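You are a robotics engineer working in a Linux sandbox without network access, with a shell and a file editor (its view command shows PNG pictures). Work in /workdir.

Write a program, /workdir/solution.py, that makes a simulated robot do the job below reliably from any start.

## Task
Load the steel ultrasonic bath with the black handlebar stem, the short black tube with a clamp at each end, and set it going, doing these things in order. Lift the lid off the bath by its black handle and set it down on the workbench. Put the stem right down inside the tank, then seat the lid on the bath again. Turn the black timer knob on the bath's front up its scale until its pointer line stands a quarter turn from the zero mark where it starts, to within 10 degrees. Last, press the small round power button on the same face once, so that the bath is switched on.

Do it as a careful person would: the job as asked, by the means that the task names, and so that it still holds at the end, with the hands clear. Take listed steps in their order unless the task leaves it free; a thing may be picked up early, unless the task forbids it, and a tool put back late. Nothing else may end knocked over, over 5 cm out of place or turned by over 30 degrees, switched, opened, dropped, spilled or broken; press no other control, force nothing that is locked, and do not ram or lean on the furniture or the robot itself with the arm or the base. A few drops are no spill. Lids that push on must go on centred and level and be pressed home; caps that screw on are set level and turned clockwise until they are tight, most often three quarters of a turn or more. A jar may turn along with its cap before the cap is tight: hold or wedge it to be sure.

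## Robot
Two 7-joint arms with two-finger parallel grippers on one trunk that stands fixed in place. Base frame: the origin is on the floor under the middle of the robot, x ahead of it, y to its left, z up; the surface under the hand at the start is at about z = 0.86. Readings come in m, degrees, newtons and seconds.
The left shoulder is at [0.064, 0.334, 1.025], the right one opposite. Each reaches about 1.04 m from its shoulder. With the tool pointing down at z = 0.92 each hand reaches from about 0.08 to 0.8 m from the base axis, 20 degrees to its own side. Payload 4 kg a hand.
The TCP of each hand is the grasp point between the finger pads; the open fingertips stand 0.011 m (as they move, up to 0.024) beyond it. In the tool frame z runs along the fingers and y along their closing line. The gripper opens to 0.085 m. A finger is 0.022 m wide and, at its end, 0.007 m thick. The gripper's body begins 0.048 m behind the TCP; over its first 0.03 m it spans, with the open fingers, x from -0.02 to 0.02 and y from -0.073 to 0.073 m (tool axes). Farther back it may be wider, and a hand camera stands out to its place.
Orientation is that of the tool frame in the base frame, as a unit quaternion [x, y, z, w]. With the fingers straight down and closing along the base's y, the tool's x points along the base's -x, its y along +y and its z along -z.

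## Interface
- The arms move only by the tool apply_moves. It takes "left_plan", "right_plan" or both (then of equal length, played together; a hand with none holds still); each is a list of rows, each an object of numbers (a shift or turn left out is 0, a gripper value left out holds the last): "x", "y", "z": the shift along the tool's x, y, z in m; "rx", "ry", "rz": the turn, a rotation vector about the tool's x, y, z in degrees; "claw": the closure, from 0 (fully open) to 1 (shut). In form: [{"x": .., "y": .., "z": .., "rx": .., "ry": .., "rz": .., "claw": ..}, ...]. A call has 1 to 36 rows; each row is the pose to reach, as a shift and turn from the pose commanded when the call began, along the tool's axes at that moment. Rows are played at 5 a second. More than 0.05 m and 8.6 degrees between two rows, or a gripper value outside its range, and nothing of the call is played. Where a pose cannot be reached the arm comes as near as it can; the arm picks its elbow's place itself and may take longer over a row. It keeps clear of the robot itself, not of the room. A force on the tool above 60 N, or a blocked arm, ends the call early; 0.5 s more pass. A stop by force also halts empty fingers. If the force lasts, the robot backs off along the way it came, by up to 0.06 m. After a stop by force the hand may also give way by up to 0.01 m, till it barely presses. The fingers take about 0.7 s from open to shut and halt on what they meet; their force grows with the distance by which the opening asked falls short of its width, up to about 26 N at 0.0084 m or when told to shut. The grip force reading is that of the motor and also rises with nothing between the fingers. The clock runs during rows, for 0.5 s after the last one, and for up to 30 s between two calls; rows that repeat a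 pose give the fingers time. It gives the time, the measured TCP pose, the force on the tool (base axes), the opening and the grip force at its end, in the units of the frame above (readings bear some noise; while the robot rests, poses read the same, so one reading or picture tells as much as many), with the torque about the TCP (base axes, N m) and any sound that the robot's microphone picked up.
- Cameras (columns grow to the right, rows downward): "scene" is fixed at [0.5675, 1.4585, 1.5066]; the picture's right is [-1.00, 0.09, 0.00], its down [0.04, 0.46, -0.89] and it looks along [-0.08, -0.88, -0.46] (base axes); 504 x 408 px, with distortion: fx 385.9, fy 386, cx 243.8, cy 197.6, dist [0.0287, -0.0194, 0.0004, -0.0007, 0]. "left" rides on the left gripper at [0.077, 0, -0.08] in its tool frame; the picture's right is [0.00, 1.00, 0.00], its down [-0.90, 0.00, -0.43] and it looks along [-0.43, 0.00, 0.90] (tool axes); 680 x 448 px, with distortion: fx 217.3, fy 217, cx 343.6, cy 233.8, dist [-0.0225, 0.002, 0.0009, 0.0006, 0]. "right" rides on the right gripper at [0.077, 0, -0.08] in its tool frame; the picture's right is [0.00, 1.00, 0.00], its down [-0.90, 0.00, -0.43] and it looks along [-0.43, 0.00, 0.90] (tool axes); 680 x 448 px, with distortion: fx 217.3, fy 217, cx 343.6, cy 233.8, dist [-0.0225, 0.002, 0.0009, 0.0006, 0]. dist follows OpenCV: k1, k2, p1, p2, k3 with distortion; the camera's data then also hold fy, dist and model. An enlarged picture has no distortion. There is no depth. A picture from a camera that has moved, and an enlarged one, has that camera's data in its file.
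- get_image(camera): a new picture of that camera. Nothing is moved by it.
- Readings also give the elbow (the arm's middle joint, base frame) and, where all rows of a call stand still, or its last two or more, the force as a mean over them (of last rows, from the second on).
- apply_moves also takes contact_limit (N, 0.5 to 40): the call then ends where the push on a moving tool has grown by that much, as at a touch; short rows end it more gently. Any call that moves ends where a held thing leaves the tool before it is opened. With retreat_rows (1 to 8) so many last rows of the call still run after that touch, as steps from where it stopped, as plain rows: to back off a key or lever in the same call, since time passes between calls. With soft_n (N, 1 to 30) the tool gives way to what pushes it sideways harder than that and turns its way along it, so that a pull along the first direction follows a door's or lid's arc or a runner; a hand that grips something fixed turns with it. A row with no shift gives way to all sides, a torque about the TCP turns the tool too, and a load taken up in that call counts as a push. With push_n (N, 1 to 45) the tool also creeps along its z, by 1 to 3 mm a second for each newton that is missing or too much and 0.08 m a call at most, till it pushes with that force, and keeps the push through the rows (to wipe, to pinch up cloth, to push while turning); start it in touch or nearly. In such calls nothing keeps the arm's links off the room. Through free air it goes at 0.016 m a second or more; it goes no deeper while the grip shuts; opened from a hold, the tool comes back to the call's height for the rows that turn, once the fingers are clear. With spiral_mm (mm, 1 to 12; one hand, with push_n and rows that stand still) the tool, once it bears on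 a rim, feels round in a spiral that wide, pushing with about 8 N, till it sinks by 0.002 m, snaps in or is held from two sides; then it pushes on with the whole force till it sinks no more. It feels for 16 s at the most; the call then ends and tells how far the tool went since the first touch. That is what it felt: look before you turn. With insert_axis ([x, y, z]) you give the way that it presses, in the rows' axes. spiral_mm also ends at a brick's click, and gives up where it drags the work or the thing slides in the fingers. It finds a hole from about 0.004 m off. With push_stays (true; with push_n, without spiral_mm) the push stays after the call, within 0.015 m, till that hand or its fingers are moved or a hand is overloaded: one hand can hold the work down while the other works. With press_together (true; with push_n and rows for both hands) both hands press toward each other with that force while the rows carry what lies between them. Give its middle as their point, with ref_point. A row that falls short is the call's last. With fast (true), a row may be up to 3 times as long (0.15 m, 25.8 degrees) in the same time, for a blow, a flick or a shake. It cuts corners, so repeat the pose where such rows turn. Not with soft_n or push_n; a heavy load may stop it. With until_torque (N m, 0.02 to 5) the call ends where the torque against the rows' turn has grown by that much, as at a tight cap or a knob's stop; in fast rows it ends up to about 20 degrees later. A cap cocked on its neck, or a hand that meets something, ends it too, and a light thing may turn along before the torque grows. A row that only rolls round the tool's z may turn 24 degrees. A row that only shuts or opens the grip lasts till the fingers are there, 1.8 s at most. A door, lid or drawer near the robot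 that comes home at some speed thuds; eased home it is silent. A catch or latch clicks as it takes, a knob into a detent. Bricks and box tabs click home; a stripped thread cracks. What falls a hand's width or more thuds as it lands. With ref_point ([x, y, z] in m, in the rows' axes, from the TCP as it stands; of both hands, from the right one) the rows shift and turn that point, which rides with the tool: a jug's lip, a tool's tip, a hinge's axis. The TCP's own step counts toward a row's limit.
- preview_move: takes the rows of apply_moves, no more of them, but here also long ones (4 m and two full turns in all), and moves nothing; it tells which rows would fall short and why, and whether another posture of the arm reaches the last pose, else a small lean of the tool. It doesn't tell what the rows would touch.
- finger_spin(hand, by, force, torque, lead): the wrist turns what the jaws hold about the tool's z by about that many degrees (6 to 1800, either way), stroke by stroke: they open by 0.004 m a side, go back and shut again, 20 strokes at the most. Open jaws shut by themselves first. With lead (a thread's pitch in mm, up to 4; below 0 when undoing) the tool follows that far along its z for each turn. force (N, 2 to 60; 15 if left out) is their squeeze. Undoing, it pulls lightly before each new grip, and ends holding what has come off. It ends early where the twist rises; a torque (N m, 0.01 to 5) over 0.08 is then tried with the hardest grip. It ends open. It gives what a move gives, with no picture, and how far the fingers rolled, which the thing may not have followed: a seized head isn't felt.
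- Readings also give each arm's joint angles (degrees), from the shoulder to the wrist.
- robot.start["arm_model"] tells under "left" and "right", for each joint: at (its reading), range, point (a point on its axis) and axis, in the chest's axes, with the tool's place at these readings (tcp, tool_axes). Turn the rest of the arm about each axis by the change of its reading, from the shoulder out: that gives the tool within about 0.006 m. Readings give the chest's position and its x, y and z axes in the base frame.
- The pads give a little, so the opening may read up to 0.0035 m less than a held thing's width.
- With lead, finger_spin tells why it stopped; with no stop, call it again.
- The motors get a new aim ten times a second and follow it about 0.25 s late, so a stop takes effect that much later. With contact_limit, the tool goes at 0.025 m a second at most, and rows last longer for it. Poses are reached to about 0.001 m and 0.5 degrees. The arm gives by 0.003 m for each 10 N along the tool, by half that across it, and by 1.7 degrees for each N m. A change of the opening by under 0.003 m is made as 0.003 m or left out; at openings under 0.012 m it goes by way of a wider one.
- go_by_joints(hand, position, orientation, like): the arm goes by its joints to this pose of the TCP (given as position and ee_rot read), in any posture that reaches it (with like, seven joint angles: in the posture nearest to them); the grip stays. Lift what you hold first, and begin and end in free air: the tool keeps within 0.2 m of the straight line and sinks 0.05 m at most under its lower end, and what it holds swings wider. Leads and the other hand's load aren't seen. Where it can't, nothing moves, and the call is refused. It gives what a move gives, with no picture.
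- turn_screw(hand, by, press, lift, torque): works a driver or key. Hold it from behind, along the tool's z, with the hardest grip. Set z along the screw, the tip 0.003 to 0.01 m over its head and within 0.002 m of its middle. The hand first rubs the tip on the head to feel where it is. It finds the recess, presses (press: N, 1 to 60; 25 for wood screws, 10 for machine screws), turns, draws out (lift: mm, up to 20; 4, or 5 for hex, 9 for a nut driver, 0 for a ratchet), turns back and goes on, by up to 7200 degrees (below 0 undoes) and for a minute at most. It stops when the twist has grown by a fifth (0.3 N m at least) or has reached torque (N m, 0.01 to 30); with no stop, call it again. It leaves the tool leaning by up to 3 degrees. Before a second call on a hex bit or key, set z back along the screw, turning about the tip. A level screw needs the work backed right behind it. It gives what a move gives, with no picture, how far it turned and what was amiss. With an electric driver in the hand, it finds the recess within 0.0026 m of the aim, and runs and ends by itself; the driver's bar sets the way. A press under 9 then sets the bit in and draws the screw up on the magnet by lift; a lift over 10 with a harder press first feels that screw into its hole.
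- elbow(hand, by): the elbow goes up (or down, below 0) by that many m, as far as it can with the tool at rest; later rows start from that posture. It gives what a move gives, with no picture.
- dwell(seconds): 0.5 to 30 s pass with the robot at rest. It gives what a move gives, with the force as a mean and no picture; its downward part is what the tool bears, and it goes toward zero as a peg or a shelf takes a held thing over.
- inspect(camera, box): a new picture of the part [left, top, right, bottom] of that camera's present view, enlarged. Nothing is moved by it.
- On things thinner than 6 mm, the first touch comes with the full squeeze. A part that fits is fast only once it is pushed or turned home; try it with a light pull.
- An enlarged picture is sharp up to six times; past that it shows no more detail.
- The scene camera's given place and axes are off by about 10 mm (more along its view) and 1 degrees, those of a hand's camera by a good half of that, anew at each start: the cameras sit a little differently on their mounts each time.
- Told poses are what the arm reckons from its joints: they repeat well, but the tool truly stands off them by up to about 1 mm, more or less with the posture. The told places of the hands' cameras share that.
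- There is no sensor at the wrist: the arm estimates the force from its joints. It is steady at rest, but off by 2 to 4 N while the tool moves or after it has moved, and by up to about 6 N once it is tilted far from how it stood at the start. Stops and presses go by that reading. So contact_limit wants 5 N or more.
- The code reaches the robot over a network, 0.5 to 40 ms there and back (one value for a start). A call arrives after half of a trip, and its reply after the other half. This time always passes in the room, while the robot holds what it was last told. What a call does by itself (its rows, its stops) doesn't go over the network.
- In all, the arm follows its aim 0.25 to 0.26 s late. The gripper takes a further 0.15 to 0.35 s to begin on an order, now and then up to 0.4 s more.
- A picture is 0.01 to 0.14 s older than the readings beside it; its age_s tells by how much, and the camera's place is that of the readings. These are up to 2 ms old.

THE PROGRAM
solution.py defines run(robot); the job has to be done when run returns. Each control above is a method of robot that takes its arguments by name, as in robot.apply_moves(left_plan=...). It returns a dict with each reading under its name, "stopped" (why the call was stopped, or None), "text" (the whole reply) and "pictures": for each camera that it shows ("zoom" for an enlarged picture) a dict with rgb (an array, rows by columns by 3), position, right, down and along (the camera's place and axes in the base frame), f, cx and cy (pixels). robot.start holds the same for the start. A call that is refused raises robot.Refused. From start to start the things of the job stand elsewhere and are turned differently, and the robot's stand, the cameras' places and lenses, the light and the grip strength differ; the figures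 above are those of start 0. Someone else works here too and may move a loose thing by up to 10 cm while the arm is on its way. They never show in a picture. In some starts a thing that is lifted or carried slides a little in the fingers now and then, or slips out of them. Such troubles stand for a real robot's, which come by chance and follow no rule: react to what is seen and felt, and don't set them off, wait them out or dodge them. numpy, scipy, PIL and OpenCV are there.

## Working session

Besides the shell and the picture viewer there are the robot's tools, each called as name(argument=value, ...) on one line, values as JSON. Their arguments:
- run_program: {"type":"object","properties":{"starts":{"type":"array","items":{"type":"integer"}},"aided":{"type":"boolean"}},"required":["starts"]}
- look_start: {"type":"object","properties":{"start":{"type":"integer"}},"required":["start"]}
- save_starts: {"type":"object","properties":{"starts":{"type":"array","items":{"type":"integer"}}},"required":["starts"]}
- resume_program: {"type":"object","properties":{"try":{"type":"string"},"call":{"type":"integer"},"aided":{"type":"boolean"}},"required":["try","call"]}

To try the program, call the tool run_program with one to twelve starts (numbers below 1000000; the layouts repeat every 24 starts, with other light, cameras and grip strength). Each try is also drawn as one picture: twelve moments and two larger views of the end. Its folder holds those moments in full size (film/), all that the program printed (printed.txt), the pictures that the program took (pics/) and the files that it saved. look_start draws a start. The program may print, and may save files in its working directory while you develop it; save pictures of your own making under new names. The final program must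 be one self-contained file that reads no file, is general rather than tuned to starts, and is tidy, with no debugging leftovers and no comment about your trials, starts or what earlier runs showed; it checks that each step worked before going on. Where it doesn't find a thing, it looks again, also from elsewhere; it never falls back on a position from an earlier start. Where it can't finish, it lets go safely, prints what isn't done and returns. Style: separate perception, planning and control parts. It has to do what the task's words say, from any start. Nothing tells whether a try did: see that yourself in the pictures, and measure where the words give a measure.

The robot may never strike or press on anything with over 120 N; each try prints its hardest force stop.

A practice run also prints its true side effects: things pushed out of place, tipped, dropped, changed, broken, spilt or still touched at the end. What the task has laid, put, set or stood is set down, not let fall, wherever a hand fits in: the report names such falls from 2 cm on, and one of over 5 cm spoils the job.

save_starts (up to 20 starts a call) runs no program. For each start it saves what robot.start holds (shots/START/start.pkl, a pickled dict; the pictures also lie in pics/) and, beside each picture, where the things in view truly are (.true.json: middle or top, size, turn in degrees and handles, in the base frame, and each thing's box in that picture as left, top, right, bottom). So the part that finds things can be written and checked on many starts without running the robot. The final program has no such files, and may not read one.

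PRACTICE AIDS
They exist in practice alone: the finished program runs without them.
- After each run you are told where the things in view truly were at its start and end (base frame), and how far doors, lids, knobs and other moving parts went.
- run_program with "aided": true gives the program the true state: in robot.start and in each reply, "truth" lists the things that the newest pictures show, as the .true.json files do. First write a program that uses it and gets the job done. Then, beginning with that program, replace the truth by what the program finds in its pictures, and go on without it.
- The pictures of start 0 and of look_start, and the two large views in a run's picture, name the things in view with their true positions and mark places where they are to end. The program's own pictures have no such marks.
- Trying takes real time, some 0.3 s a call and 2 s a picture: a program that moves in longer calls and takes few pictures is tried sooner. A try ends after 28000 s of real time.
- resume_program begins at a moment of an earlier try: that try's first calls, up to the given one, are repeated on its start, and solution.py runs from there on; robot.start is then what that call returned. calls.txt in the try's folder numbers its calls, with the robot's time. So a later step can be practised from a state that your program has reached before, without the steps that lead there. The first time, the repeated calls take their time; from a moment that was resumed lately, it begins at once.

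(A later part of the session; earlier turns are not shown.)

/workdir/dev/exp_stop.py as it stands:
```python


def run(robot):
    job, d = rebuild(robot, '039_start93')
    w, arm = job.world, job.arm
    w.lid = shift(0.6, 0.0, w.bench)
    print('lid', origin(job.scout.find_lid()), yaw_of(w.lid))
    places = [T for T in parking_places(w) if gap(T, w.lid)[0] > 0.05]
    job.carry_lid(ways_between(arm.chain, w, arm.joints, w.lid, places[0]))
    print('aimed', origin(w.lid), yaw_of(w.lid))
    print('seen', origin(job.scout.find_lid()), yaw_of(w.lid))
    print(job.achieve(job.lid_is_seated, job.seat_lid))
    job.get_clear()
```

```bash
cd /workdir && cat src/65_plan.py
```

```text
# =============================================================================
# Planning: ways of the hand
# =============================================================================

TRAVEL_HEIGHT = 0.33  # over the bench
HANDLE_OPENING, KNOB_OPENING = 0.024, 0.036
RELEASE_PLAY = 0.006  # by how much the fingers open to let go
LID_SLIDE = 0.014  # how far the lid can slide down between the pads and still be held
LID_LIFT, STEM_LIFT = 0.03, 0.07

# A way begins at travelling height. Its merit counts in degrees of joint freedom.
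Way = namedtuple("Way", "waypoints merit detail")


class World:
    """What is known of the bench and of the things on it."""

    def __init__(self, room, bath, views):
        self.room, self.bench, self.surveys = room, room.bench, 0
        self.note_survey(bath, views)
        self.lid, self.stem = self.seat, None
        self.blocked = []  # spots where something was in the way of the lid

    @property
    def seat(self):
        return raised(self.bath, BATH_TOP)

    @property
    def clutter_doubt(self):
        """The berth given to the mapped things, which narrows as the surveys add up."""
        return max(0.009 - 0.001 * self.surveys, 0.004)

    def note_survey(self, bath, views):
        self.bath, self.surveys = bath, self.surveys + 1
        for view in views:
            self.room.add(view)
        self.room.leave_out(bath, (*-BATH_HALF - 0.03, -1), (*BATH_HALF + 0.03, 1))
        self.clutter = self.room.clutter_distance()

    def note_stem(self, found):
        if self.stem is None:
            self.room.leave_out(found.pose, (-0.09, -0.034, -1), (0.09, 0.034, 0.07))
            self.clutter = self.room.clutter_distance()
        self.stem = Stem(found.pose, found.shape)

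    def distance(self, points):
        """From the bench, the bath and everything else that stays where it is."""
        return np.min([points[..., 2] - self.bench, housing_distance(place(inverse(self.bath), points)),
                       self.clutter(points) - self.clutter_doubt], axis=0)

    def clearance(self, poses, points):
        """The least distance of the points from those things, for each pose."""
        return self.distance(place(np.asarray(poses), points)).min(-1)

    def at_travel_height(self, T):
        return raised(T, max(self.bench + TRAVEL_HEIGHT - T[2, 3], 0.0))


def choose(chain, world, present, ways, most=12):
    """The most promising of the ways that the arm can follow, each with a posture, the best first."""
    options = []
    for way in sorted(ways, key=lambda way: -way.merit)[:4 * most]:
        postures = chain.postures_for(way.waypoints, present, world.distance)
        options += [(way.merit + merit, way, posture) for posture, merit in postures[:2]]
        if len(options) >= most:
            break
    return [option[1:] for option in sorted(options, key=lambda option: -option[0])]


def settle(misses, start):
    """The values near the start for which the misses are least."""
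    return least_squares(misses, start, x_scale=0.01, max_nfev=40).x


def shortfall(distances, wanted):
    return np.maximum(wanted - distances, 0)


def survey_stations(chain, bench, knob):
    """Poses that show the bench before and beside the knob from all round, with the camera turned anew each time."""
    stations = ((-0.30, -0.16, 0.36, 10, 40), (-0.33, 0.02, 0.33, 0, 90), (-0.28, 0.24, 0.33, 10, 60),
                (-0.25, 0.40, 0.33, 10, 90), (-0.10, 0.34, 0.32, 14, 130), (-0.14, 0.10, 0.33, 15, 175),
                (-0.12, -0.04, 0.33, 15, 215), (-0.13, -0.20, 0.33, 15, 270), (-0.26, -0.46, 0.33, 10, 300))
    poses = []
    for ahead, aside, height, lean, roll in stations:
        position = np.array([np.clip(knob[0] + ahead, 0.3, 0.58), knob[1] + aside, bench + height])
        poses.append(chain.within_reach(pose(position) @ tool_attitude(bearing(position - chain.shoulder), lean, roll)))
    return poses


def ways_to_view(chain, world, lens, present, eyes, targets):
    """Tool poses that put the camera at one of the eyes, with all targets in its picture."""
    heading = bearing(targets.mean(0) - chain.shoulder)
    attitudes = np.array([tool_attitude(heading, lean, roll)
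                          for lean, roll in product((0, 15, 30, 45), range(0, 360, 20))])
    ways = []
    for rank, eye in enumerate(eyes):
        tools = pose(eye - place(attitudes, [lens.in_tool])[:, 0]) @ attitudes
        off_centre = lens.off_centre(tools, targets)
        hidden = np.mean(world.clutter(np.linspace(eye, targets, 30)[:-3]).min(0) < 0)
        fit = (off_centre < 1) & (chain.stretch(tools) < -0.005)
        for T, off in zip(tools[fit], off_centre[fit]):
            waypoints = [chain.within_reach(world.at_travel_height(T)), T]
            if world.clearance(densify(waypoints), hand_points(FULL_OPENING, 0.012)).min() > 0.02:
                ways.append(Way(waypoints, -10 * off - 0.03 * gap(present, T)[1] - 3 * rank - 30 * hidden, rank))
    return ways


# ----------------------------------------------------------------------------- the lid

LID_POINTS = level_grid(-LID_HALF, LID_HALF + 0.001, LID_HALF[1] / 4, 0.0).reshape(-1, 3) * (1.04, 1, 1)


@lru_cache(maxsize=None)
def handle_grips():
    """Tool poses in the lid's frame that pinch its handle, as deep as the plate lets the fingers go."""
    fingers = np.vstack([hand_points(opening) for opening in (HANDLE_OPENING, 0.016, 0.008)])
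    grips = []
    for across, lengthwise, flip in product((0, -10, 10, -20, 20, -28, 28, -36, 36), range(-30, 31, 10), (0, 180)):
        T = shift(z=HANDLE_HEIGHT) @ turn(X, across) @ turn(Y, lengthwise) @ DOWN @ turn(Z, flip)
        grips.append(backed(T, (place(T, fingers)[:, 2].min() - LID_THICKNESS - 0.0025) / T[2, 2]))
    return np.array(grips)


def parking_places(world, count=8):
    """Poses for the lid on bare parts of the bench, well away from the stem and near the bath."""
    spots = level_grid(world.room.low, world.room.high, 0.018, world.bench).reshape(-1, 3)
    bare = world.room.bare_distance()
    spots = spots[bare(spots) > LID_HALF[1] + 0.008]
    turns = np.arange(-75, 76, 15.0)
    places = (pose(spots)[:, None] @ turn(Z, yaw_of(world.bath) + turns)).reshape(-1, 4, 4)
    points = place(places, LID_POINTS)
    margin = np.minimum(bare(points), housing_distance(place(inverse(world.bath), points)) - 0.01).min(1)
    from_stem = np.full(len(places), 1.0) if world.stem is None else box_distance(
        place(inverse(world.stem.pose), points), (-0.1, -0.02, -1), (0.075, 0.02, 1)).min(1)
    merit = (np.minimum(margin, 0.04) + 0.3 * np.minimum(from_stem, 0.08) - 0.0001 * np.tile(np.abs(turns), len(spots))
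             - 0.03 * np.linalg.norm(origin(places) - origin(world.bath), axis=1))
    for blocked in world.blocked:
        merit -= 0.05 * (np.linalg.norm(origin(places) - blocked, axis=1) < 0.1)
    usable = (margin > 0.01) & (from_stem > 0.02)
    return best_distinct(places[usable], merit[usable], count, apart=0.05)


def lid_clearance(world, path):
    """How far the lid keeps from the bath and the other things along a path, up to what is ample."""
    points = place(densify(path, 0.02), LID_POINTS)
    return min(world.clutter(points).min(), housing_distance(place(inverse(world.bath), points)).min(), 0.025)


def lid_path(chain, world, source, target, grip):
    """The lid's way up from the source and down to close over the target; None if there is none.

    It runs as low as the things between allow, and nearer to the shoulder where the arm would not reach.
    """
    ways = []
    for extra in (0.0, 0.025, 0.05, 0.08):
        top = max(source[2, 3], target[2, 3]) + LID_LIFT + extra
        straight = [at_height(T, min(T[2, 3] + rise, top))
                    for T, rise in ((source, 0.06), (source, np.inf), (target, np.inf), (target, 0.06))]
        path = [chain.within_reach(T @ grip) @ inverse(grip) for T in straight] + [raised(target, LID_SLIDE + 0.003)]
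        up, across, down = (lid_clearance(world, leg) for leg in (path[:2], path[1:3], path[2:]))
        if min(up, down) > 0.008 or lid_clearance(world, path[:-1]) > lid_clearance(world, straight) - 0.001:
            ways.append(Way(path, 1000 * (across + min(up, down)) - 50 * extra, None))
            if across > 0.02:
                break
    return max(ways, key=lambda way: way.merit, default=None)


def lid_waypoints(chain, world, source, path, target, grip):
    """Over the handle, near it, on it; along the lid's path, on the target and back from it."""
    near = backed(source @ grip, 0.05)
    return [chain.within_reach(world.at_travel_height(near)), near,
            *(T @ grip for T in (source, *path, target)), backed(target @ grip, 0.05)]


def grips_for_lid(chain, world, source, target):
    """The grips on the handle that serve at both the source and the target, each with its merit, the best first."""
    grips, hand = handle_grips(), hand_points(HANDLE_OPENING, 0.012)
    ends = np.array([source, raised(target, LID_SLIDE + 0.003)])[:, None]
    grips = grips[chain.stretch(ends @ grips).max(0) < 0]
    grips = grips[world.clearance(ends @ grips, hand).min(0) > 0.002]
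    lifted = np.array([at_height(T, max(source[2, 3], target[2, 3]) + LID_LIFT) for T in (source, target)])[:, None]
    merits = (-1500 * np.linalg.norm(origin(grips) - (0, 0, HANDLE_HEIGHT), axis=1) - 20 * grips[:, 0, 2] ** 2
              - 400 * shortfall(-chain.stretch(lifted @ grips).max(0), 0.01))
    return sorted(zip(grips, merits), key=lambda option: -option[1])


def ways_between(chain, world, present, source, target):
    """The few best ways in which the arm can carry the lid from the source to the target."""
    ways, hand = [], hand_points(HANDLE_OPENING, 0.012)
    for grip, merit in grips_for_lid(chain, world, source, target)[:60]:
        path = lid_path(chain, world, source, target, grip)
        if path is None:
            continue
        waypoints = lid_waypoints(chain, world, source, path.waypoints, target, grip)
        if (world.clearance(densify(waypoints, 0.05, 15), hand).min() > 0.002
                and chain.postures_for(waypoints, present, world.distance)):
            ways.append(Way(waypoints, merit + path.merit, (path.waypoints, target, grip)))
        if len(ways) == 6:
            break
    return ways


def ways_to_park(chain, world, present, seat):
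    """Ways to carry the lid to the best few places on the bench from which it can go back to its seat."""
    ways = []
    for rank, target in enumerate(parking_places(world)):
        there = ways_between(chain, world, present, world.lid, target)
        if there and ways_between(chain, world, present, target, seat):
            ways += [way._replace(merit=way.merit - 3 * rank) for way in there]
        if len(ways) > 12:
            break
    return ways


def ways_to_seat(chain, world, present, seat):
    """Ways to carry the lid to its seat or, where no one grip serves for that, first to a better place on the bench."""
    return ways_between(chain, world, present, world.lid, seat) or ways_to_park(chain, world, present, seat)


# ----------------------------------------------------------------------------- the stem

def stem_grips(x):
    """Tool poses in the stem's frame that grip it at x, near one end, and point towards the other end."""
    return [backed(shift(x) @ turn(Y, np.sign(x) * pitch) @ DOWN @ turn(Z, flip), 0.008)
            for pitch, flip in product((-5, 5, 15, 25, 35, 45), (0, 180))]


def way_onto_stem(chain, world, grip):
    """The best way over the stem, near it and on it; its detail is the opening of the fingers."""
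    on, ways = world.stem.pose @ grip, []
    for near, play in product((backed(on, 0.07), raised(on, 0.07)), (0.025, 0.013)):
        waypoints = [chain.within_reach(world.at_travel_height(near)), near, on]
        opening = world.stem.shape.width_at(grip) + play
        points = place(densify(waypoints, 0.015), hand_points(opening, 0.008))
        clearance = min(world.clutter(points).min() - world.clutter_doubt, 0.015,
                        housing_distance(place(inverse(world.bath), points)).min(),
                        lid_distance(place(inverse(world.lid), points)).min())
        if clearance > -0.005:
            near_robot = shortfall(points[..., 0].min(), 0.12)
            ways.append(Way(waypoints, 1500 * clearance - 200 * near_robot + 200 * play, opening))
    return max(ways, key=lambda way: way.merit, default=None)


class TankPlanner:
    """Plans how the held stem goes down into the tank. Its poses are those of the stem in the bath's frame."""

    SURE_TOUCH = 0.005  # the stem is to meet the floor this much before the hand is at its lowest

    def __init__(self, chain, world, grip):
        self.chain, self.world, self.grip = chain, world, grip
        self.points = world.stem.shape.points
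        hand = hand_points(world.stem.shape.width_at(grip) + RELEASE_PLAY, 0.008)
        self.hand = place(grip, hand[hand[:, 2] > -0.18])

    def misses(self, T, hand_margin, stem_margin):
        """How far the hand and the stem are from keeping clear of the tank's walls, and the arm within reach."""
        off_floor = np.maximum(place(T, self.points), (-1, -1, TANK_FLOOR + 0.03))
        return np.r_[shortfall(housing_distance(place(T, self.hand)), hand_margin),
                     shortfall(housing_distance(off_floor), stem_margin),
                     4 * shortfall(-self.chain.stretch(self.world.bath @ T @ self.grip), 0.004)]

    def lowest(self, direction):
        """One end on the tank's floor, and the held end as deep as the hand can go."""
        def stem_at(values):
            x, y, yaw, slant, roll = values
            T = shift(x, y) @ spin(10 * roll * X) @ turn(Z, direction) @ spin(10 * yaw * Z) @ spin(10 * slant * Y)
            return raised(T, TANK_FLOOR - self.SURE_TOUCH - place(T, self.points)[:, 2].min())

        def misses(values):
            T = stem_at(values)
            return np.r_[self.misses(T, 0.0045, 0.008), 0.08 * (T[2, 3] - TANK_FLOOR), 0.03 * values]

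        return stem_at(settle(misses, np.array([0, 0, 0, -0.07 * np.sign(self.grip[0, 3]), 0.02])))

    def next_above(self, T, margin):
        def stem_at(values):
            return pose(origin(T) + (*values[:2], 0.015)) @ spin(10 * values[2:]) @ pose(rotation=T[:3, :3])

        def misses(values):
            return np.r_[self.misses(stem_at(values), margin, margin + 0.003), 0.3 * values]

        return stem_at(settle(misses, np.zeros(5)))

    def descent(self, direction):
        """From over the rim down to the floor, with the stem along the tank this way round; None if it cannot be."""
        stems = [self.lowest(direction)]
        if np.any(np.abs(place(stems[0], self.points)[:, :2]) > TANK_HALF):
            return None
        while place(stems[-1], self.points)[:, 2].min() < BATH_TOP + 0.02:
            stems.append(self.next_above(stems[-1], min(0.0045 + 0.002 * len(stems), 0.016)))
        if any(self.misses(T, 0.002, 0.002)[:-1].any() for T in densify(stems, 0.004, 2.0)):
            return None
        return np.array(stems[::-1])


def way_across(chain, world, grip, lifted, entry):
    """The tool's way with the stem from where it was lifted to over the tank, as low as the things between allow.

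    Its detail is its clearance.
    """
    shape = world.stem.shape
    load = np.vstack([hand_points(shape.width_at(grip), 0.015), place(inverse(grip), shape.points)])
    steps_aside = pose(circle((0, 0, 0), X, Y, 0.06, 8)) @ lifted
    aside = steps_aside[np.argmax(sum(world.clearance(raised(steps_aside, up), load) for up in (0.0, 0.08)))]
    enough, ways = min(0.035, world.clearance(lifted, load) - 0.003), []
    for start, rise, extra, share in product((lifted, aside), (0.0, 0.08, 0.16, 0.24), (0.02, 0.06), (0.7, 0.5, 0.3)):
        halfway = at_height(between(start, entry, share), entry[2, 3] + extra)
        waypoints = [chain.within_reach(T) for T in (start, raised(start, rise), halfway, raised(entry, 0.02))]
        clearance = world.clearance(densify([lifted, *waypoints], 0.025, 10), load).min()
        ways.append(Way([*waypoints, entry], 1000 * min(clearance, 0.035) - 30 * rise, clearance))
        if clearance > enough:
            break
    return max(ways, key=lambda way: way.merit)


def ways_with_grip(chain, world, present, grip):
    """Ways to take the stem with this grip and to carry it down into the tank, one for each way round."""
    onto, lifted = way_onto_stem(chain, world, grip), raised(world.stem.pose @ grip, STEM_LIFT)
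    if onto is None or not chain.postures_for(onto.waypoints[1:], present, world.distance):
        return []
    ways = []
    for descent in map(TankPlanner(chain, world, grip).descent, (0, 180)):
        if descent is None:
            continue
        tools = world.bath @ descent @ grip
        across = way_across(chain, world, grip, lifted, tools[0])
        merit = onto.merit + across.merit - 1000 * descent[-1, 2, 3] - 0.04 * gap(lifted, tools[0])[1]
        if across.detail > 0.0:
            ways.append(Way([*onto.waypoints, lifted, *across.waypoints, *tools[1:]], merit,
                            (grip, onto.detail, across.waypoints, descent)))
    return ways


def ways_for_stem(chain, world, present):
    """Ways to load the stem, held by its steerer end or, if the arm has few of those, by the other."""
    ways = []
    for x in (-0.038, 0.048):
        ways += [way for grip in stem_grips(x) for way in ways_with_grip(chain, world, present, grip)]
        if len(choose(chain, world, present, ways, 3)) >= 3:
            break
    return ways


# ----------------------------------------------------------------------------- the knob and the button

def tip_pose(slope, roll, opening):
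    """The tool in a frame on the bath's front, sloping down to it, its foremost fingertip edge at the origin."""
    T = turn(X, -90 - slope) @ turn(Z, 90 + roll)
    tips = place(T, rectangle((PAD_HALF_WIDTH, opening / 2 + 0.007), fingertip(opening)))
    return pose(-tips[tips[:, 1] > tips[:, 1].max() - 0.002].mean(0)) @ T


def front_clearance(world, tools, opening):
    """Clearance of the hand at the bath's front, but for the fingertips that are meant to be close to it."""
    points = hand_points(opening, 0.008)
    return world.clearance(tools, points[points[:, 2] < -0.012])


def way_to_front(chain, world, T, opening, up):
    """Down along the bath's front to a pose a little off T, as far out as the things there allow, and its clearance."""
    outward, best = -world.bath[:3, 1], (None, -1.0)
    for out in (0.05, 0.03, 0.015, 0.008):
        near = pose(min(out, 0.02) * outward + up) @ T
        over = pose(out * outward + up + 0.06 * Z) @ T
        waypoints = [chain.within_reach(world.at_travel_height(over)), over, near]
        clearance = min(front_clearance(world, densify(waypoints, 0.015), opening).min(), 0.02)
        if clearance > best[1]:
            best = waypoints, clearance
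    return best


def on_knob(bath, grip, angles):
    """Tool poses on the knob, swung about its axis by these angles, clockwise as seen from the front."""
    return bath @ pose(KNOB) @ turn(Y, angles) @ grip


def free_swings(world, grip, stroke):
    """The best swings on the knob, of at most this stroke, near upright and anywhere: merit, middle and span."""
    angles = np.arange(-50.0, 50.1, 2.5)
    clearance = front_clearance(world, on_knob(world.bath, grip, angles), KNOB_OPENING)
    swings = []
    for a, b in combinations(range(len(angles)), 2):
        least, middle, span = clearance[a:b + 1].min(), (angles[a] + angles[b]) / 2, angles[b] - angles[a]
        if least > -0.002 and min(10, stroke) <= span < stroke + 2.5:
            swings.append((3000 * min(least, 0.01) + 0.5 * min(span, stroke) - 0.15 * abs(middle), middle, span))
    upright = [swing for swing in swings if abs(swing[1]) + swing[2] / 2 <= 30]
    return {max(choice) for choice in (upright, swings) if choice}


def ways_to_knob(chain, world, stroke):
    """Ways down to the knob that end with a swing to and fro, over at most this many degrees."""
    ways = []
    for slope, roll in ((40, 180), (46, 180), (51, 180), (45, 0), (53, 0), (60, 0)):
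        grip = shift(y=-0.004) @ tip_pose(slope, roll, 2 * KNOB_RADIUS)
        for merit, middle, span in free_swings(world, grip, stroke):
            swing = on_knob(world.bath, grip, middle + span * np.array([0, -0.5, 0, 0.5]))
            radial = (world.bath @ turn(Y, middle))[:3, 2]
            waypoints, clearance = way_to_front(chain, world, swing[0], KNOB_OPENING, 0.025 * radial)
            if clearance > -0.002:
                merit += 1000 * min(clearance, 0.01) + 0.02 * roll
                ways.append(Way([*waypoints, *swing], merit, (grip, middle, span)))
    return ways


def ways_to_button(chain, world):
    """Ways that end with the shut fingertips on the button."""
    touches, ways = [], []
    for slope, swing, roll in product((40, 50, 60), range(-60, 61, 10), (180, 0, 135, 225)):
        T = pose(BUTTON - BUTTON_HEIGHT * Y) @ turn(Y, swing) @ tip_pose(slope, roll, 0.0)
        clearance = min(front_clearance(world, world.bath @ T, 0.0), 0.015,
                        knob_distance(place(T, hand_points(0.0, 0.008))).min())
        touches.append((2000 * clearance - 0.15 * abs(swing) - 0.1 * slope - 3 * (roll % 180 > 0), world.bath @ T))
    for merit, T in sorted(touches, key=lambda touch: -touch[0])[:16]:
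        waypoints, clearance = way_to_front(chain, world, T, 0.0, np.zeros(3))
        if min(clearance, front_clearance(world, T, 0.0)) > -0.002:
            ways.append(Way([*waypoints, T], merit + 1000 * min(clearance, 0.015), None))
    return ways
```

```bash
cd /workdir && cat src/80_job.py
```

```text
# =============================================================================
# The job
# =============================================================================

class Job:
    """The steps of the job: for each a look that tells whether it is done, and an act that does it."""

    TRIES, MOST_PRESSES = 10, 3
    QUARTER_TURN = 90.0

    def __init__(self, scout):
        self.scout, self.hand, self.arm, self.world = scout, scout.hand, scout.arm, scout.world
        self.pointer = None
        self.knob_offset = np.eye(4)  # from where the knob was seen to where it was felt
        self.presses = 0

    def steps(self):
        return ((self.lid_is_off, self.take_off_lid), (self.stem_is_in, self.load_stem),
                (self.lid_is_seated, self.seat_lid), (self.timer_is_set, self.turn_knob),
                (self.bath_is_on, self.press_button))

    def achieve(self, is_done, act):
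        """Look and act by turns till the look shows that the step is done. Tells whether it came to that."""
        map_in_doubt = False
        for tries_left in range(self.TRIES, -1, -1):
            try:
                if map_in_doubt:
                    self.scout.survey_again()
                    map_in_doubt = False
                if is_done():
                    return True
                if tries_left:
                    act()
            except Trouble as trouble:
                print(f"Trouble: {trouble}.")
                map_in_doubt = map_in_doubt or isinstance(trouble, MapTrouble)
                self.get_clear()
        return False

    def get_clear(self):
        for _ in range(3):
            try:
                return self.hand.recover()
            except Trouble as trouble:
                print(f"Trouble in getting clear: {trouble}.")
        return self.hand.give_up()

    # ------------------------------------------------------------------------- the lid

    def lid_is_off(self):
        return self.scout.find_lid()[2, 3] < self.world.bench + 0.01

    def take_off_lid(self):
        self.carry_lid(ways_to_park(self.arm.chain, self.world, self.arm.joints, self.nearest_seat()))

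    def nearest_seat(self):
        seat = self.world.seat
        return seat @ turn(Z, 180 * round(wrap(yaw_of(self.world.lid) - yaw_of(seat)) / 180))

    def lid_is_seated(self):
        return displacement(self.scout.find_lid(), self.nearest_seat(), rectangle(LID_HALF, 0.0)) < 0.006

    def seat_lid(self):
        if self.world.lid[2, 3] > self.world.bench + 0.01:
            self.scout.survey_again()
        self.carry_lid(ways_to_seat(self.arm.chain, self.world, self.arm.joints, self.nearest_seat()))

    def carry_lid(self, ways):
        arm, hand, world = self.arm, self.hand, self.world
        hand.withdraw()
        arm.set_opening(HANDLE_OPENING)
        way = hand.begin(ways, "carry the lid")
        arm.go(way.waypoints[1])
        self.scout.watch_lid()
        _, near, on, *across, close, down, _ = lid_waypoints(arm.chain, world, world.lid, *way.detail)
        hand.take(near, on, (0.004, 0.012))
        hand.carry(raised(arm.tool, 0.012), *across[:2], step=0.01)
        hand.carry(*across[2:], step=0.02, angle=4.0)
        target = way.detail[1]
        try:
            hand.feel_along([arm.tool, close], 0.0, step=0.005)
            arm.go_exactly(close)
            hand.set_down([down], LID_SLIDE, step=0.0015, limit=6)
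        except Trouble:
            world.blocked.append(origin(target))
            raise
        world.lid = target

    # ------------------------------------------------------------------------- the stem

    def stem_is_in(self):
        return lies_in_tank(self.scout.find_stem(), self.world.bath)

    def load_stem(self):
        arm, hand, world = self.arm, self.hand, self.world
        way = hand.begin(ways_for_stem(arm.chain, world, arm.joints), "carry the stem")
        grip, opening, across, descent = way.detail
        self.pick_up_stem(grip, opening, *way.waypoints[1:3])
        hand.carry(*across)
        self.scout.check_open_bath(arm.look())
        tools = world.bath @ descent @ grip
        hand.way_out = tools[::-1]
        hand.lower(tools, 0.025)
        hand.let_go()
        world.stem = world.stem._replace(pose=raised(world.bath, TANK_FLOOR))

    def pick_up_stem(self, grip, opening, near, expected):
        self.arm.set_opening(opening)
        self.arm.go(near)
        self.scout.watch_stem()
        on, width = self.world.stem.pose @ grip, self.world.stem.shape.width_at(grip)
        self.hand.take(pose(origin(near) - origin(expected)) @ on, on, (width - 0.005, width + 0.005))
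        self.hand.carry(raised(on, STEM_LIFT), step=0.012)
        self.scout.check_held_stem(grip)

    # ------------------------------------------------------------------------- the knob and the button

    def timer_is_set(self):
        self.pointer, _ = self.scout.read_panel()
        return abs(self.pointer - self.QUARTER_TURN) < 5

    def turn_knob(self):
        arm, hand, world = self.arm, self.hand, self.world
        angle = self.QUARTER_TURN - self.pointer
        hand.withdraw()
        arm.set_opening(KNOB_OPENING)
        way = hand.begin(ways_to_knob(arm.chain, world, min(abs(angle), 45)), "the knob")
        grip, middle, span = way.detail
        strokes = int(np.ceil((abs(angle) - 2) / span))
        swing = on_knob(world.bath, grip, middle + np.linspace(-0.5, 0.5, 16) * angle / strokes)
        way_in = np.array(way.waypoints[1:4])
        over, near, on = self.knob_offset @ way_in
        hand.way_out = [on, near, over]
        arm.go_exactly(over, near, step=0.015)
        hand.close_in(on)
        for _ in range(strokes):
            self.knob_offset = hand.twist(self.knob_offset @ swing, (0.015, 0.028)) @ self.knob_offset
            hand.way_out = self.knob_offset @ way_in[::-1]
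            arm.go_exactly(hand.way_out[0])

    def bath_is_on(self):
        return self.scout.read_panel()[1]

    def press_button(self):
        """One press. After one that did not take, the next goes a little deeper and harder."""
        arm, hand, world = self.arm, self.hand, self.world
        if self.presses == self.MOST_PRESSES:
            raise Trouble("the button does not switch the bath on")
        hand.withdraw()
        arm.set_opening(0.0)
        way = hand.begin(ways_to_button(arm.chain, world), "the button")
        inward, more = world.bath[:3, 1], self.presses
        ready = pose(-0.007 * inward) @ way.waypoints[-1]
        hand.way_out = way.waypoints[:0:-1]
        arm.go_exactly(*way.waypoints[1:3], ready, step=0.015)
        depth = 0.016 + 0.002 * more
        depths = np.r_[np.linspace(0, depth, 17)[1:], depth - 0.005, depth - 0.01, depth - 0.015]
        self.presses += 1
        arm.play(inverse(arm.tool) @ pose(depths[:, None] * inward) @ ready, contact_limit=7 + 2 * more, retreat_rows=3)


STEP_NAMES = ("taking the lid off", "putting the stem into the tank", "seating the lid", "setting the timer",
              "switching the bath on")


def begin_job(robot):
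    arms = [Arm(robot, side) for side in ("left", "right")]
    for aside in (0.0, 0.07, -0.07):
        try:
            return Job(survey(arms, aside))
        except Trouble as trouble:
            print(f"Trouble: {trouble}.")
    return None


def run(robot):
    job, done = begin_job(robot), 0
    if job is not None:
        for is_done, act in job.steps():
            if not job.achieve(is_done, act):
                break
            done += 1
        job.get_clear()
    print(f"Not done: {', '.join(STEP_NAMES[done:])}." if STEP_NAMES[done:] else "The job is done.")
```

```bash
cd /workdir && cat src/*.py dev/tail_resume.py dev/exp_stop.py > solution.py && python -c "import solution" && echo ok
```

```text
ok
```

resume_program(try="039_start93", call=87)

```text
start 93: the program crashed; ended at 235 s after 31 calls; force stops 0; side effects: none; picture: runs/041_start93/film.png
truly, at the start (base frame, m): bath lid middle [0.806, -0.166, 1.056], turned -129.0 degrees; plywood workbench top [0.7, 0.4, 0.86], turned -90.0 degrees; handlebar stem middle [0.387, -0.069, 0.881], turned -33.0 degrees; ultrasonic bath middle [0.806, -0.166, 0.95], turned -129.0 degrees; ultrasonic bath timer knob middle [0.71, -0.131, 0.892], turned to 0.0 degrees (shut 0.0, open 270.0); thickness gauge plunger middle [0.45, -0.27, 1.01], slid to -0.0 (shut 0.0, open 0.03); thickness gauge power button middle [0.43, -0.292, 0.955], slid to -0.0 (shut 0.0, open 0.003); nail brush middle [0.35, 0.3, 0.877], turned 0.0 degrees
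truly, at the end (base frame, m): bath lid middle [0.426, 0.068, 0.876], turned 156.0 degrees; plywood workbench top [0.7, 0.4, 0.86], turned -90.0 degrees; ultrasonic bath middle [0.806, -0.166, 0.95], turned -129.0 degrees; ultrasonic bath timer knob middle [0.71, -0.131, 0.892], turned to 0.0 degrees (shut 0.0, open 270.0); thickness gauge plunger middle [0.45, -0.27, 1.01], slid to -0.0 (shut 0.0, open 0.03); nail brush middle [0.35, 0.3, 0.877], turned 0.0 degrees; thickness gauge power button middle [0.43, -0.292, 0.955], slid to -0.0 (shut 0.0, open 0.003); glazed brake pad middle [0.45, 0.47, 0.862], turned -90.0 degrees; worn out brake pad middle [0.45, 0.4, 0.862], turned -90.0 degrees; brake rotor middle [0.616, 0.225, 0.861], turned -90.0 degrees
truly, parts that move: ultrasonic bath timer knob turns from 0 (shut) to 270 (open) degrees: 0 at the start, 0 to 0 on the way, 0 at the end; thickness gauge plunger slides from 0 (shut) to 30 (open) mm: -0 at the start, -0 to -0 on the way, -0 at the end; thickness gauge power button slides from 0 (shut) to 3 (open) mm: -0 at the start, -0 to -0 on the way, -0 at the end; shock pump handle slides from 0 (shut) to 90 (open) mm: 0 at the start, 0 to 0 on the way, 0 at the end; spray bottle trigger turns from 0 (shut) to 20 (open) degrees: -0 at the start, -0 to -0 on the way, -0 at the end; ultrasonic bath power button slides from 0 (shut) to 2 (open) mm: -0 at the start, -0 to -0 on the way, -0 at the end
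lid [ 0.5516 -0.0222  0.8607] -53.79939200684763
aimed [0.426  0.0677 0.8607] 155.73977778549238
Traceback (most recent call last):
  File "solution.py", line 2109, in run
    print('seen', origin(job.scout.find_lid()), yaw_of(w.lid))
                         ~~~~~~~~~~~~~~~~~~^^
  File "solution.py", line 1833, in find_lid
    for view, low, high in self.search_about(origin(world.lid)):
                           ~~~~~~~~~~~~~~~~~^^^^^^^^^^^^^^^^^^^
  File "solution.py", line 1809, in search_about
    for view in self.views_over(spot, count):
                ~~~~~~~~~~~~~~~^^^^^^^^^^^^^
  File "solution.py", line 1782, in views
    self.hand.withdraw()
    ~~~~~~~~~~~~~~~~~~^^
  File "solution.py", line 1606, in withdraw
    self.arm.go(high)
    ~~~~~~~~~~~^^^^^^
  File "solution.py", line 1551, in go
    raise Trouble(stop)
<run_path>.Trouble: the arm fell short
```

```bash
cd /workdir && tail -15 runs/041_start93/calls.txt | cut -c1-300; cat src/70_arm.py src/75_hand.py
```

```text
104 209.6 s apply_moves
105 211.1 s apply_moves
106 217.7 s apply_moves
107 220.0 s apply_moves
108 221.1 s apply_moves
109 221.8 s apply_moves
110 222.6 s apply_moves
111 223.3 s apply_moves
112 226.7 s apply_moves
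113 227.7 s apply_moves
114 228.6 s apply_moves
115 229.7 s apply_moves
116 230.8 s dwell
117 232.5 s apply_moves
118 235.0 s apply_moves
# =============================================================================
# Control
# =============================================================================

class Arm:
    """One arm with its gripper and camera."""

    MOST_ROWS = 36

    def __init__(self, robot, side):
        self.robot, self.side = robot, side
        self.reading = robot.start
        self.mount = Mount()
        chest = pose(robot.start["chest position"], np.transpose(robot.start["chest axes"]))
        self.chain = Chain(robot.start["arm_model"][side], chest)

    def _value(self, name):
        return np.array(self.reading[f"{self.side}_{name}"], float)

    @property
    def tool(self):
        return pose(self._value("position"), Rotation.from_quat(self._value("ee_rot")).as_matrix())

    @property
    def joints(self):
        return np.radians(self._value("joint angles"))

    @property
    def opening(self):
        return float(self._value("width"))

    @property
    def force(self):
        return self._value("force")

    def view_of(self, picture):
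        return View(picture, self.mount, self.tool, min(self.opening, FULL_OPENING))

    def look(self):
        return self.view_of(self.robot.get_image(camera=self.side)["pictures"][self.side])

    def look_closer(self, view, points):
        """An enlarged picture of the part of the present view that holds these points."""
        pixels = view.project(points)[0]
        middle = (pixels.min(0) + pixels.max(0)) / 2
        half = view.size / 2 * np.clip((np.ptp(pixels, axis=0) / view.size).max(), 0.17, 1.0)
        middle = np.clip(middle, half, view.size - half)
        box = [int(v) for v in (*(middle - half), *(middle + half))]
        return self.view_of(self.robot.inspect(camera=self.side, box=box)["pictures"]["zoom"])

    def wait(self, seconds=0.6):
        self.reading = self.robot.dwell(seconds=seconds)

    def _plan(self, steps, opening=None):
        """Rows for poses that are given relative to the tool."""
        rows = [dict(zip(("x", "y", "z", "rx", "ry", "rz"), map(float, (*origin(T), *np.degrees(rotation_vector(T))))))
                for T in steps]
        if opening is not None:
            for row in rows:
                row["claw"] = float(np.clip(1 - opening / FULL_OPENING, 0, 1))
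        return {f"{self.side}_plan": rows}

    def play(self, steps, opening=None, **options):
        """One call of rows. Gives the reason of a stop, or None."""
        try:
            self.reading = self.robot.apply_moves(**self._plan(steps, opening), **options)
        except self.robot.Refused as refusal:
            raise Trouble(f"a move was refused ({refusal})") from refusal
        return self.reading["stopped"]

    def nudge(self, height):
        """Shift the aim up or down a little, whether or not the tool can follow."""
        self.play([inverse(self.tool) @ raised(self.tool, height)] * 2)

    def set_opening(self, opening):
        if abs(opening - self.opening) > 0.002:
            self.play([np.eye(4)], opening)

    def pinch(self, least, most):
        """Shut the fingers on something whose width lies in this range."""
        self.set_opening(0.0)
        if not least < self.opening < most:
            raise Trouble(f"the fingers shut to {1000 * self.opening:.0f} mm")

    def move(self, *waypoints, step=0.03, angle=6.0, **options):
        """Straight legs through the waypoints. Gives the reason of a stop, or None."""
        path = densify([self.tool, *waypoints], step, angle)[1:]
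        while len(path):
            steps = inverse(self.tool) @ path[:self.MOST_ROWS]
            too_far = np.flatnonzero(gap(np.eye(4), steps)[1] > 120)
            count = too_far[0] if len(too_far) else len(steps)
            stop = self.play(steps[:count], **options)
            distance, degrees = gap(self.tool, path[count - 1])
            if stop or distance > 0.012 or degrees > 2.5:
                return stop or "the arm fell short"
            path = path[count:]
        return None

    def go(self, *waypoints, **options):
        """A move that has to arrive."""
        stop = self.move(*waypoints, **options)
        if stop:
            raise Trouble(stop)

    def go_exactly(self, *waypoints, **options):
        self.go(*waypoints, **options)
        for _ in range(2):
            distance, degrees = gap(self.tool, waypoints[-1])
            if distance > 0.0008 or degrees > 0.5:
                self.go(waypoints[-1])

    def travel(self, goal, posture):
        """Go to a pose by the joints, in about this posture. Tells whether the robot could."""
        try:
            self.reading = self.robot.go_by_joints(
                hand=self.side, position=origin(goal).tolist(),
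                orientation=Rotation.from_matrix(goal[:3, :3]).as_quat().tolist(),
                like=np.degrees(posture).tolist())
        except self.robot.Refused:
            return False
        if self.reading["stopped"]:
            raise Trouble(self.reading["stopped"])
        return True

    def travel_high(self, goal):
        """Travel to a pose high over the bench. Tells whether the arm got there."""
        postures = self.chain.postures_for([goal], self.joints, lambda points: points[..., 2] - BENCH_HEIGHT - 0.2)
        return any(self.travel(goal, posture) for posture, _ in postures[:3])

    def can_follow(self, waypoints):
        """Whether the robot says that it reaches all these poses from here."""
        try:
            reply = self.robot.preview_move(**self._plan(inverse(self.tool) @ np.array(waypoints)))
        except self.robot.Refused:
            return False
        return "every row is in reach" in reply["text"]


class Hand:
    """The working arm among the things on the bench. It keeps in mind how to get out again."""

    PRESS = 0.004  # how far the arm pushes on when a lowered thing has touched
    SLACK_GRIP = 0.0015  # asked to shut by this much, the fingers just hold a thing

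    def __init__(self, arm, world):
        self.arm, self.world = arm, world
        self.way_out = []  # poses that lead back out of a tight place
        self.way_back = []  # poses that lead to where the held thing was taken from
        self.lost_at = None  # where a thing has slipped out of the fingers

    def withdraw(self):
        """Back out the way the hand came, and up to travelling height."""
        if len(self.way_out):
            self.arm.go(*self._rest_of(self.way_out), step=0.015, angle=4.0)
        self.way_out = []
        high = self.arm.chain.within_reach(self.world.at_travel_height(self.arm.tool))
        if gap(self.arm.tool, high)[0] > 0.02:
            self.arm.go(high)

    def _rest_of(self, path):
        """The waypoints of a path that still lie ahead of the tool."""
        legs = np.array([gap(self.arm.tool, densify(leg, 0.002))[0].min() for leg in zip(path[:-1], path[1:])])
        return list(path[1 + np.flatnonzero(legs < legs.min() + 0.001)[-1]:])

    def begin(self, ways, purpose):
        """Travel to the beginning of the best way that the arm can follow."""
        self.withdraw()
        for way, posture in choose(self.arm.chain, self.world, self.arm.joints, ways):
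            if self.arm.travel(way.waypoints[0], posture) and self.arm.can_follow(way.waypoints[1:]):
                return way
        raise MapTrouble(f"the arm has no way to {purpose}")

    def carry(self, *waypoints, **options):
        """Move on, with the held thing if there is one. Gives the reason of a stop, or None."""
        if self.way_back:
            self.way_back[:0] = waypoints[::-1]
        stop = self.arm.move(*waypoints, **options)
        if self.has_lost_its_load() or "left the tool" in (stop or ""):
            raise Trouble("the held thing has slipped out")
        if stop and "contact_limit" not in options:
            raise Trouble(stop)
        return stop

    def feel_along(self, path, near_enough, step=0.004, limit=8):
        """Follow the rest of a path gently. Tells whether a touch near its end stopped the tool."""
        for _ in range(3):
            stop = self.carry(*self._rest_of(path), step=step, angle=2.0, contact_limit=limit)
            if not stop or gap(self.arm.tool, path[-1])[0] < near_enough:
                return bool(stop)
        raise Trouble("something is in the way")

    def close_in(self, goal):
        """The last stretch towards a grip."""
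        if self.feel_along([self.arm.tool, goal], 0.004):
            self.arm.go(backed(self.arm.tool, 0.0015))

    def take(self, near, on, widths):
        """Come from the pose near and grip a thing at the pose on."""
        loose = self.arm.opening
        self.arm.go_exactly(pose((origin(near) - origin(on)) * 0.4) @ on)
        self.way_out = [on, near]
        self.close_in(on)
        try:
            self.arm.pinch(*widths)
        except Trouble:
            self.arm.set_opening(loose)
            raise
        self.way_out, self.way_back = [], [on]

    def twist(self, swing, widths):
        """Pinch a knob, swing it round and let it go. Gives the shift by which it drew the fingers to its middle."""
        loose = self.arm.opening
        self.arm.go_exactly(swing[0])
        aim = self.arm.tool
        try:
            self.arm.pinch(*widths)
            drawn = pose((inverse(aim) @ self.arm.tool)[1, 3] * aim[:3, 1])
            stop = self.arm.play(inverse(aim) @ drawn @ swing)
        finally:
            self.arm.set_opening(loose)
        if stop:
            raise Trouble(stop)
        return drawn

    def has_lost_its_load(self):
        return bool(self.way_back) and self.arm.opening < 0.003

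    def lower(self, waypoints, early, **options):
        """Lower the held thing till it bears firmly, which may be this much before the last waypoint."""
        path = [self.arm.tool, *waypoints, raised(waypoints[-1], -0.008)]
        for _ in range(3):
            if not self.feel_along(path, early + 0.008, **options):
                return
            touched = self.arm.tool
            self.arm.nudge(-self.PRESS)
            if touched[2, 3] - self.arm.tool[2, 3] < self.PRESS / 2:
                return

    def let_go(self):
        """Slacken the grip, so that the thing can swing down onto what bears it, and then open a little."""
        width, self.way_back = self.arm.opening, []
        if width > 0.015:
            self.arm.play([np.eye(4)], width - self.SLACK_GRIP)
        self.arm.set_opening(width + RELEASE_PLAY)
        self.arm.wait()

    def set_down(self, waypoints, early, **options):
        """Lower the held thing, take the push off it, let it go and be ready to back off."""
        self.lower(waypoints, early, **options)
        self.arm.nudge(self.PRESS)
        self.let_go()
        self.way_out = [self.arm.tool, backed(self.arm.tool, 0.05)]

    def recover(self):
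        """Lay back what is held and get clear."""
        if self.way_back:
            self.arm.wait(1.0)
        if self.has_lost_its_load():
            self.way_back, self.lost_at = [], origin(self.arm.tool)
        if self.way_back:
            self.set_down(self._rest_of(self.way_back), 0.1, limit=10)
        self.withdraw()

    def give_up(self):
        """With no way left: set what is held on what lies under it, and rise."""
        if self.way_back and not self.has_lost_its_load():
            self.arm.move(at_height(self.arm.tool, self.world.bench), step=0.004, contact_limit=8)
            self.let_go()
        self.way_out, self.way_back = [], []
        self.arm.move(raised(self.arm.tool, 0.1), step=0.004, contact_limit=15)
```

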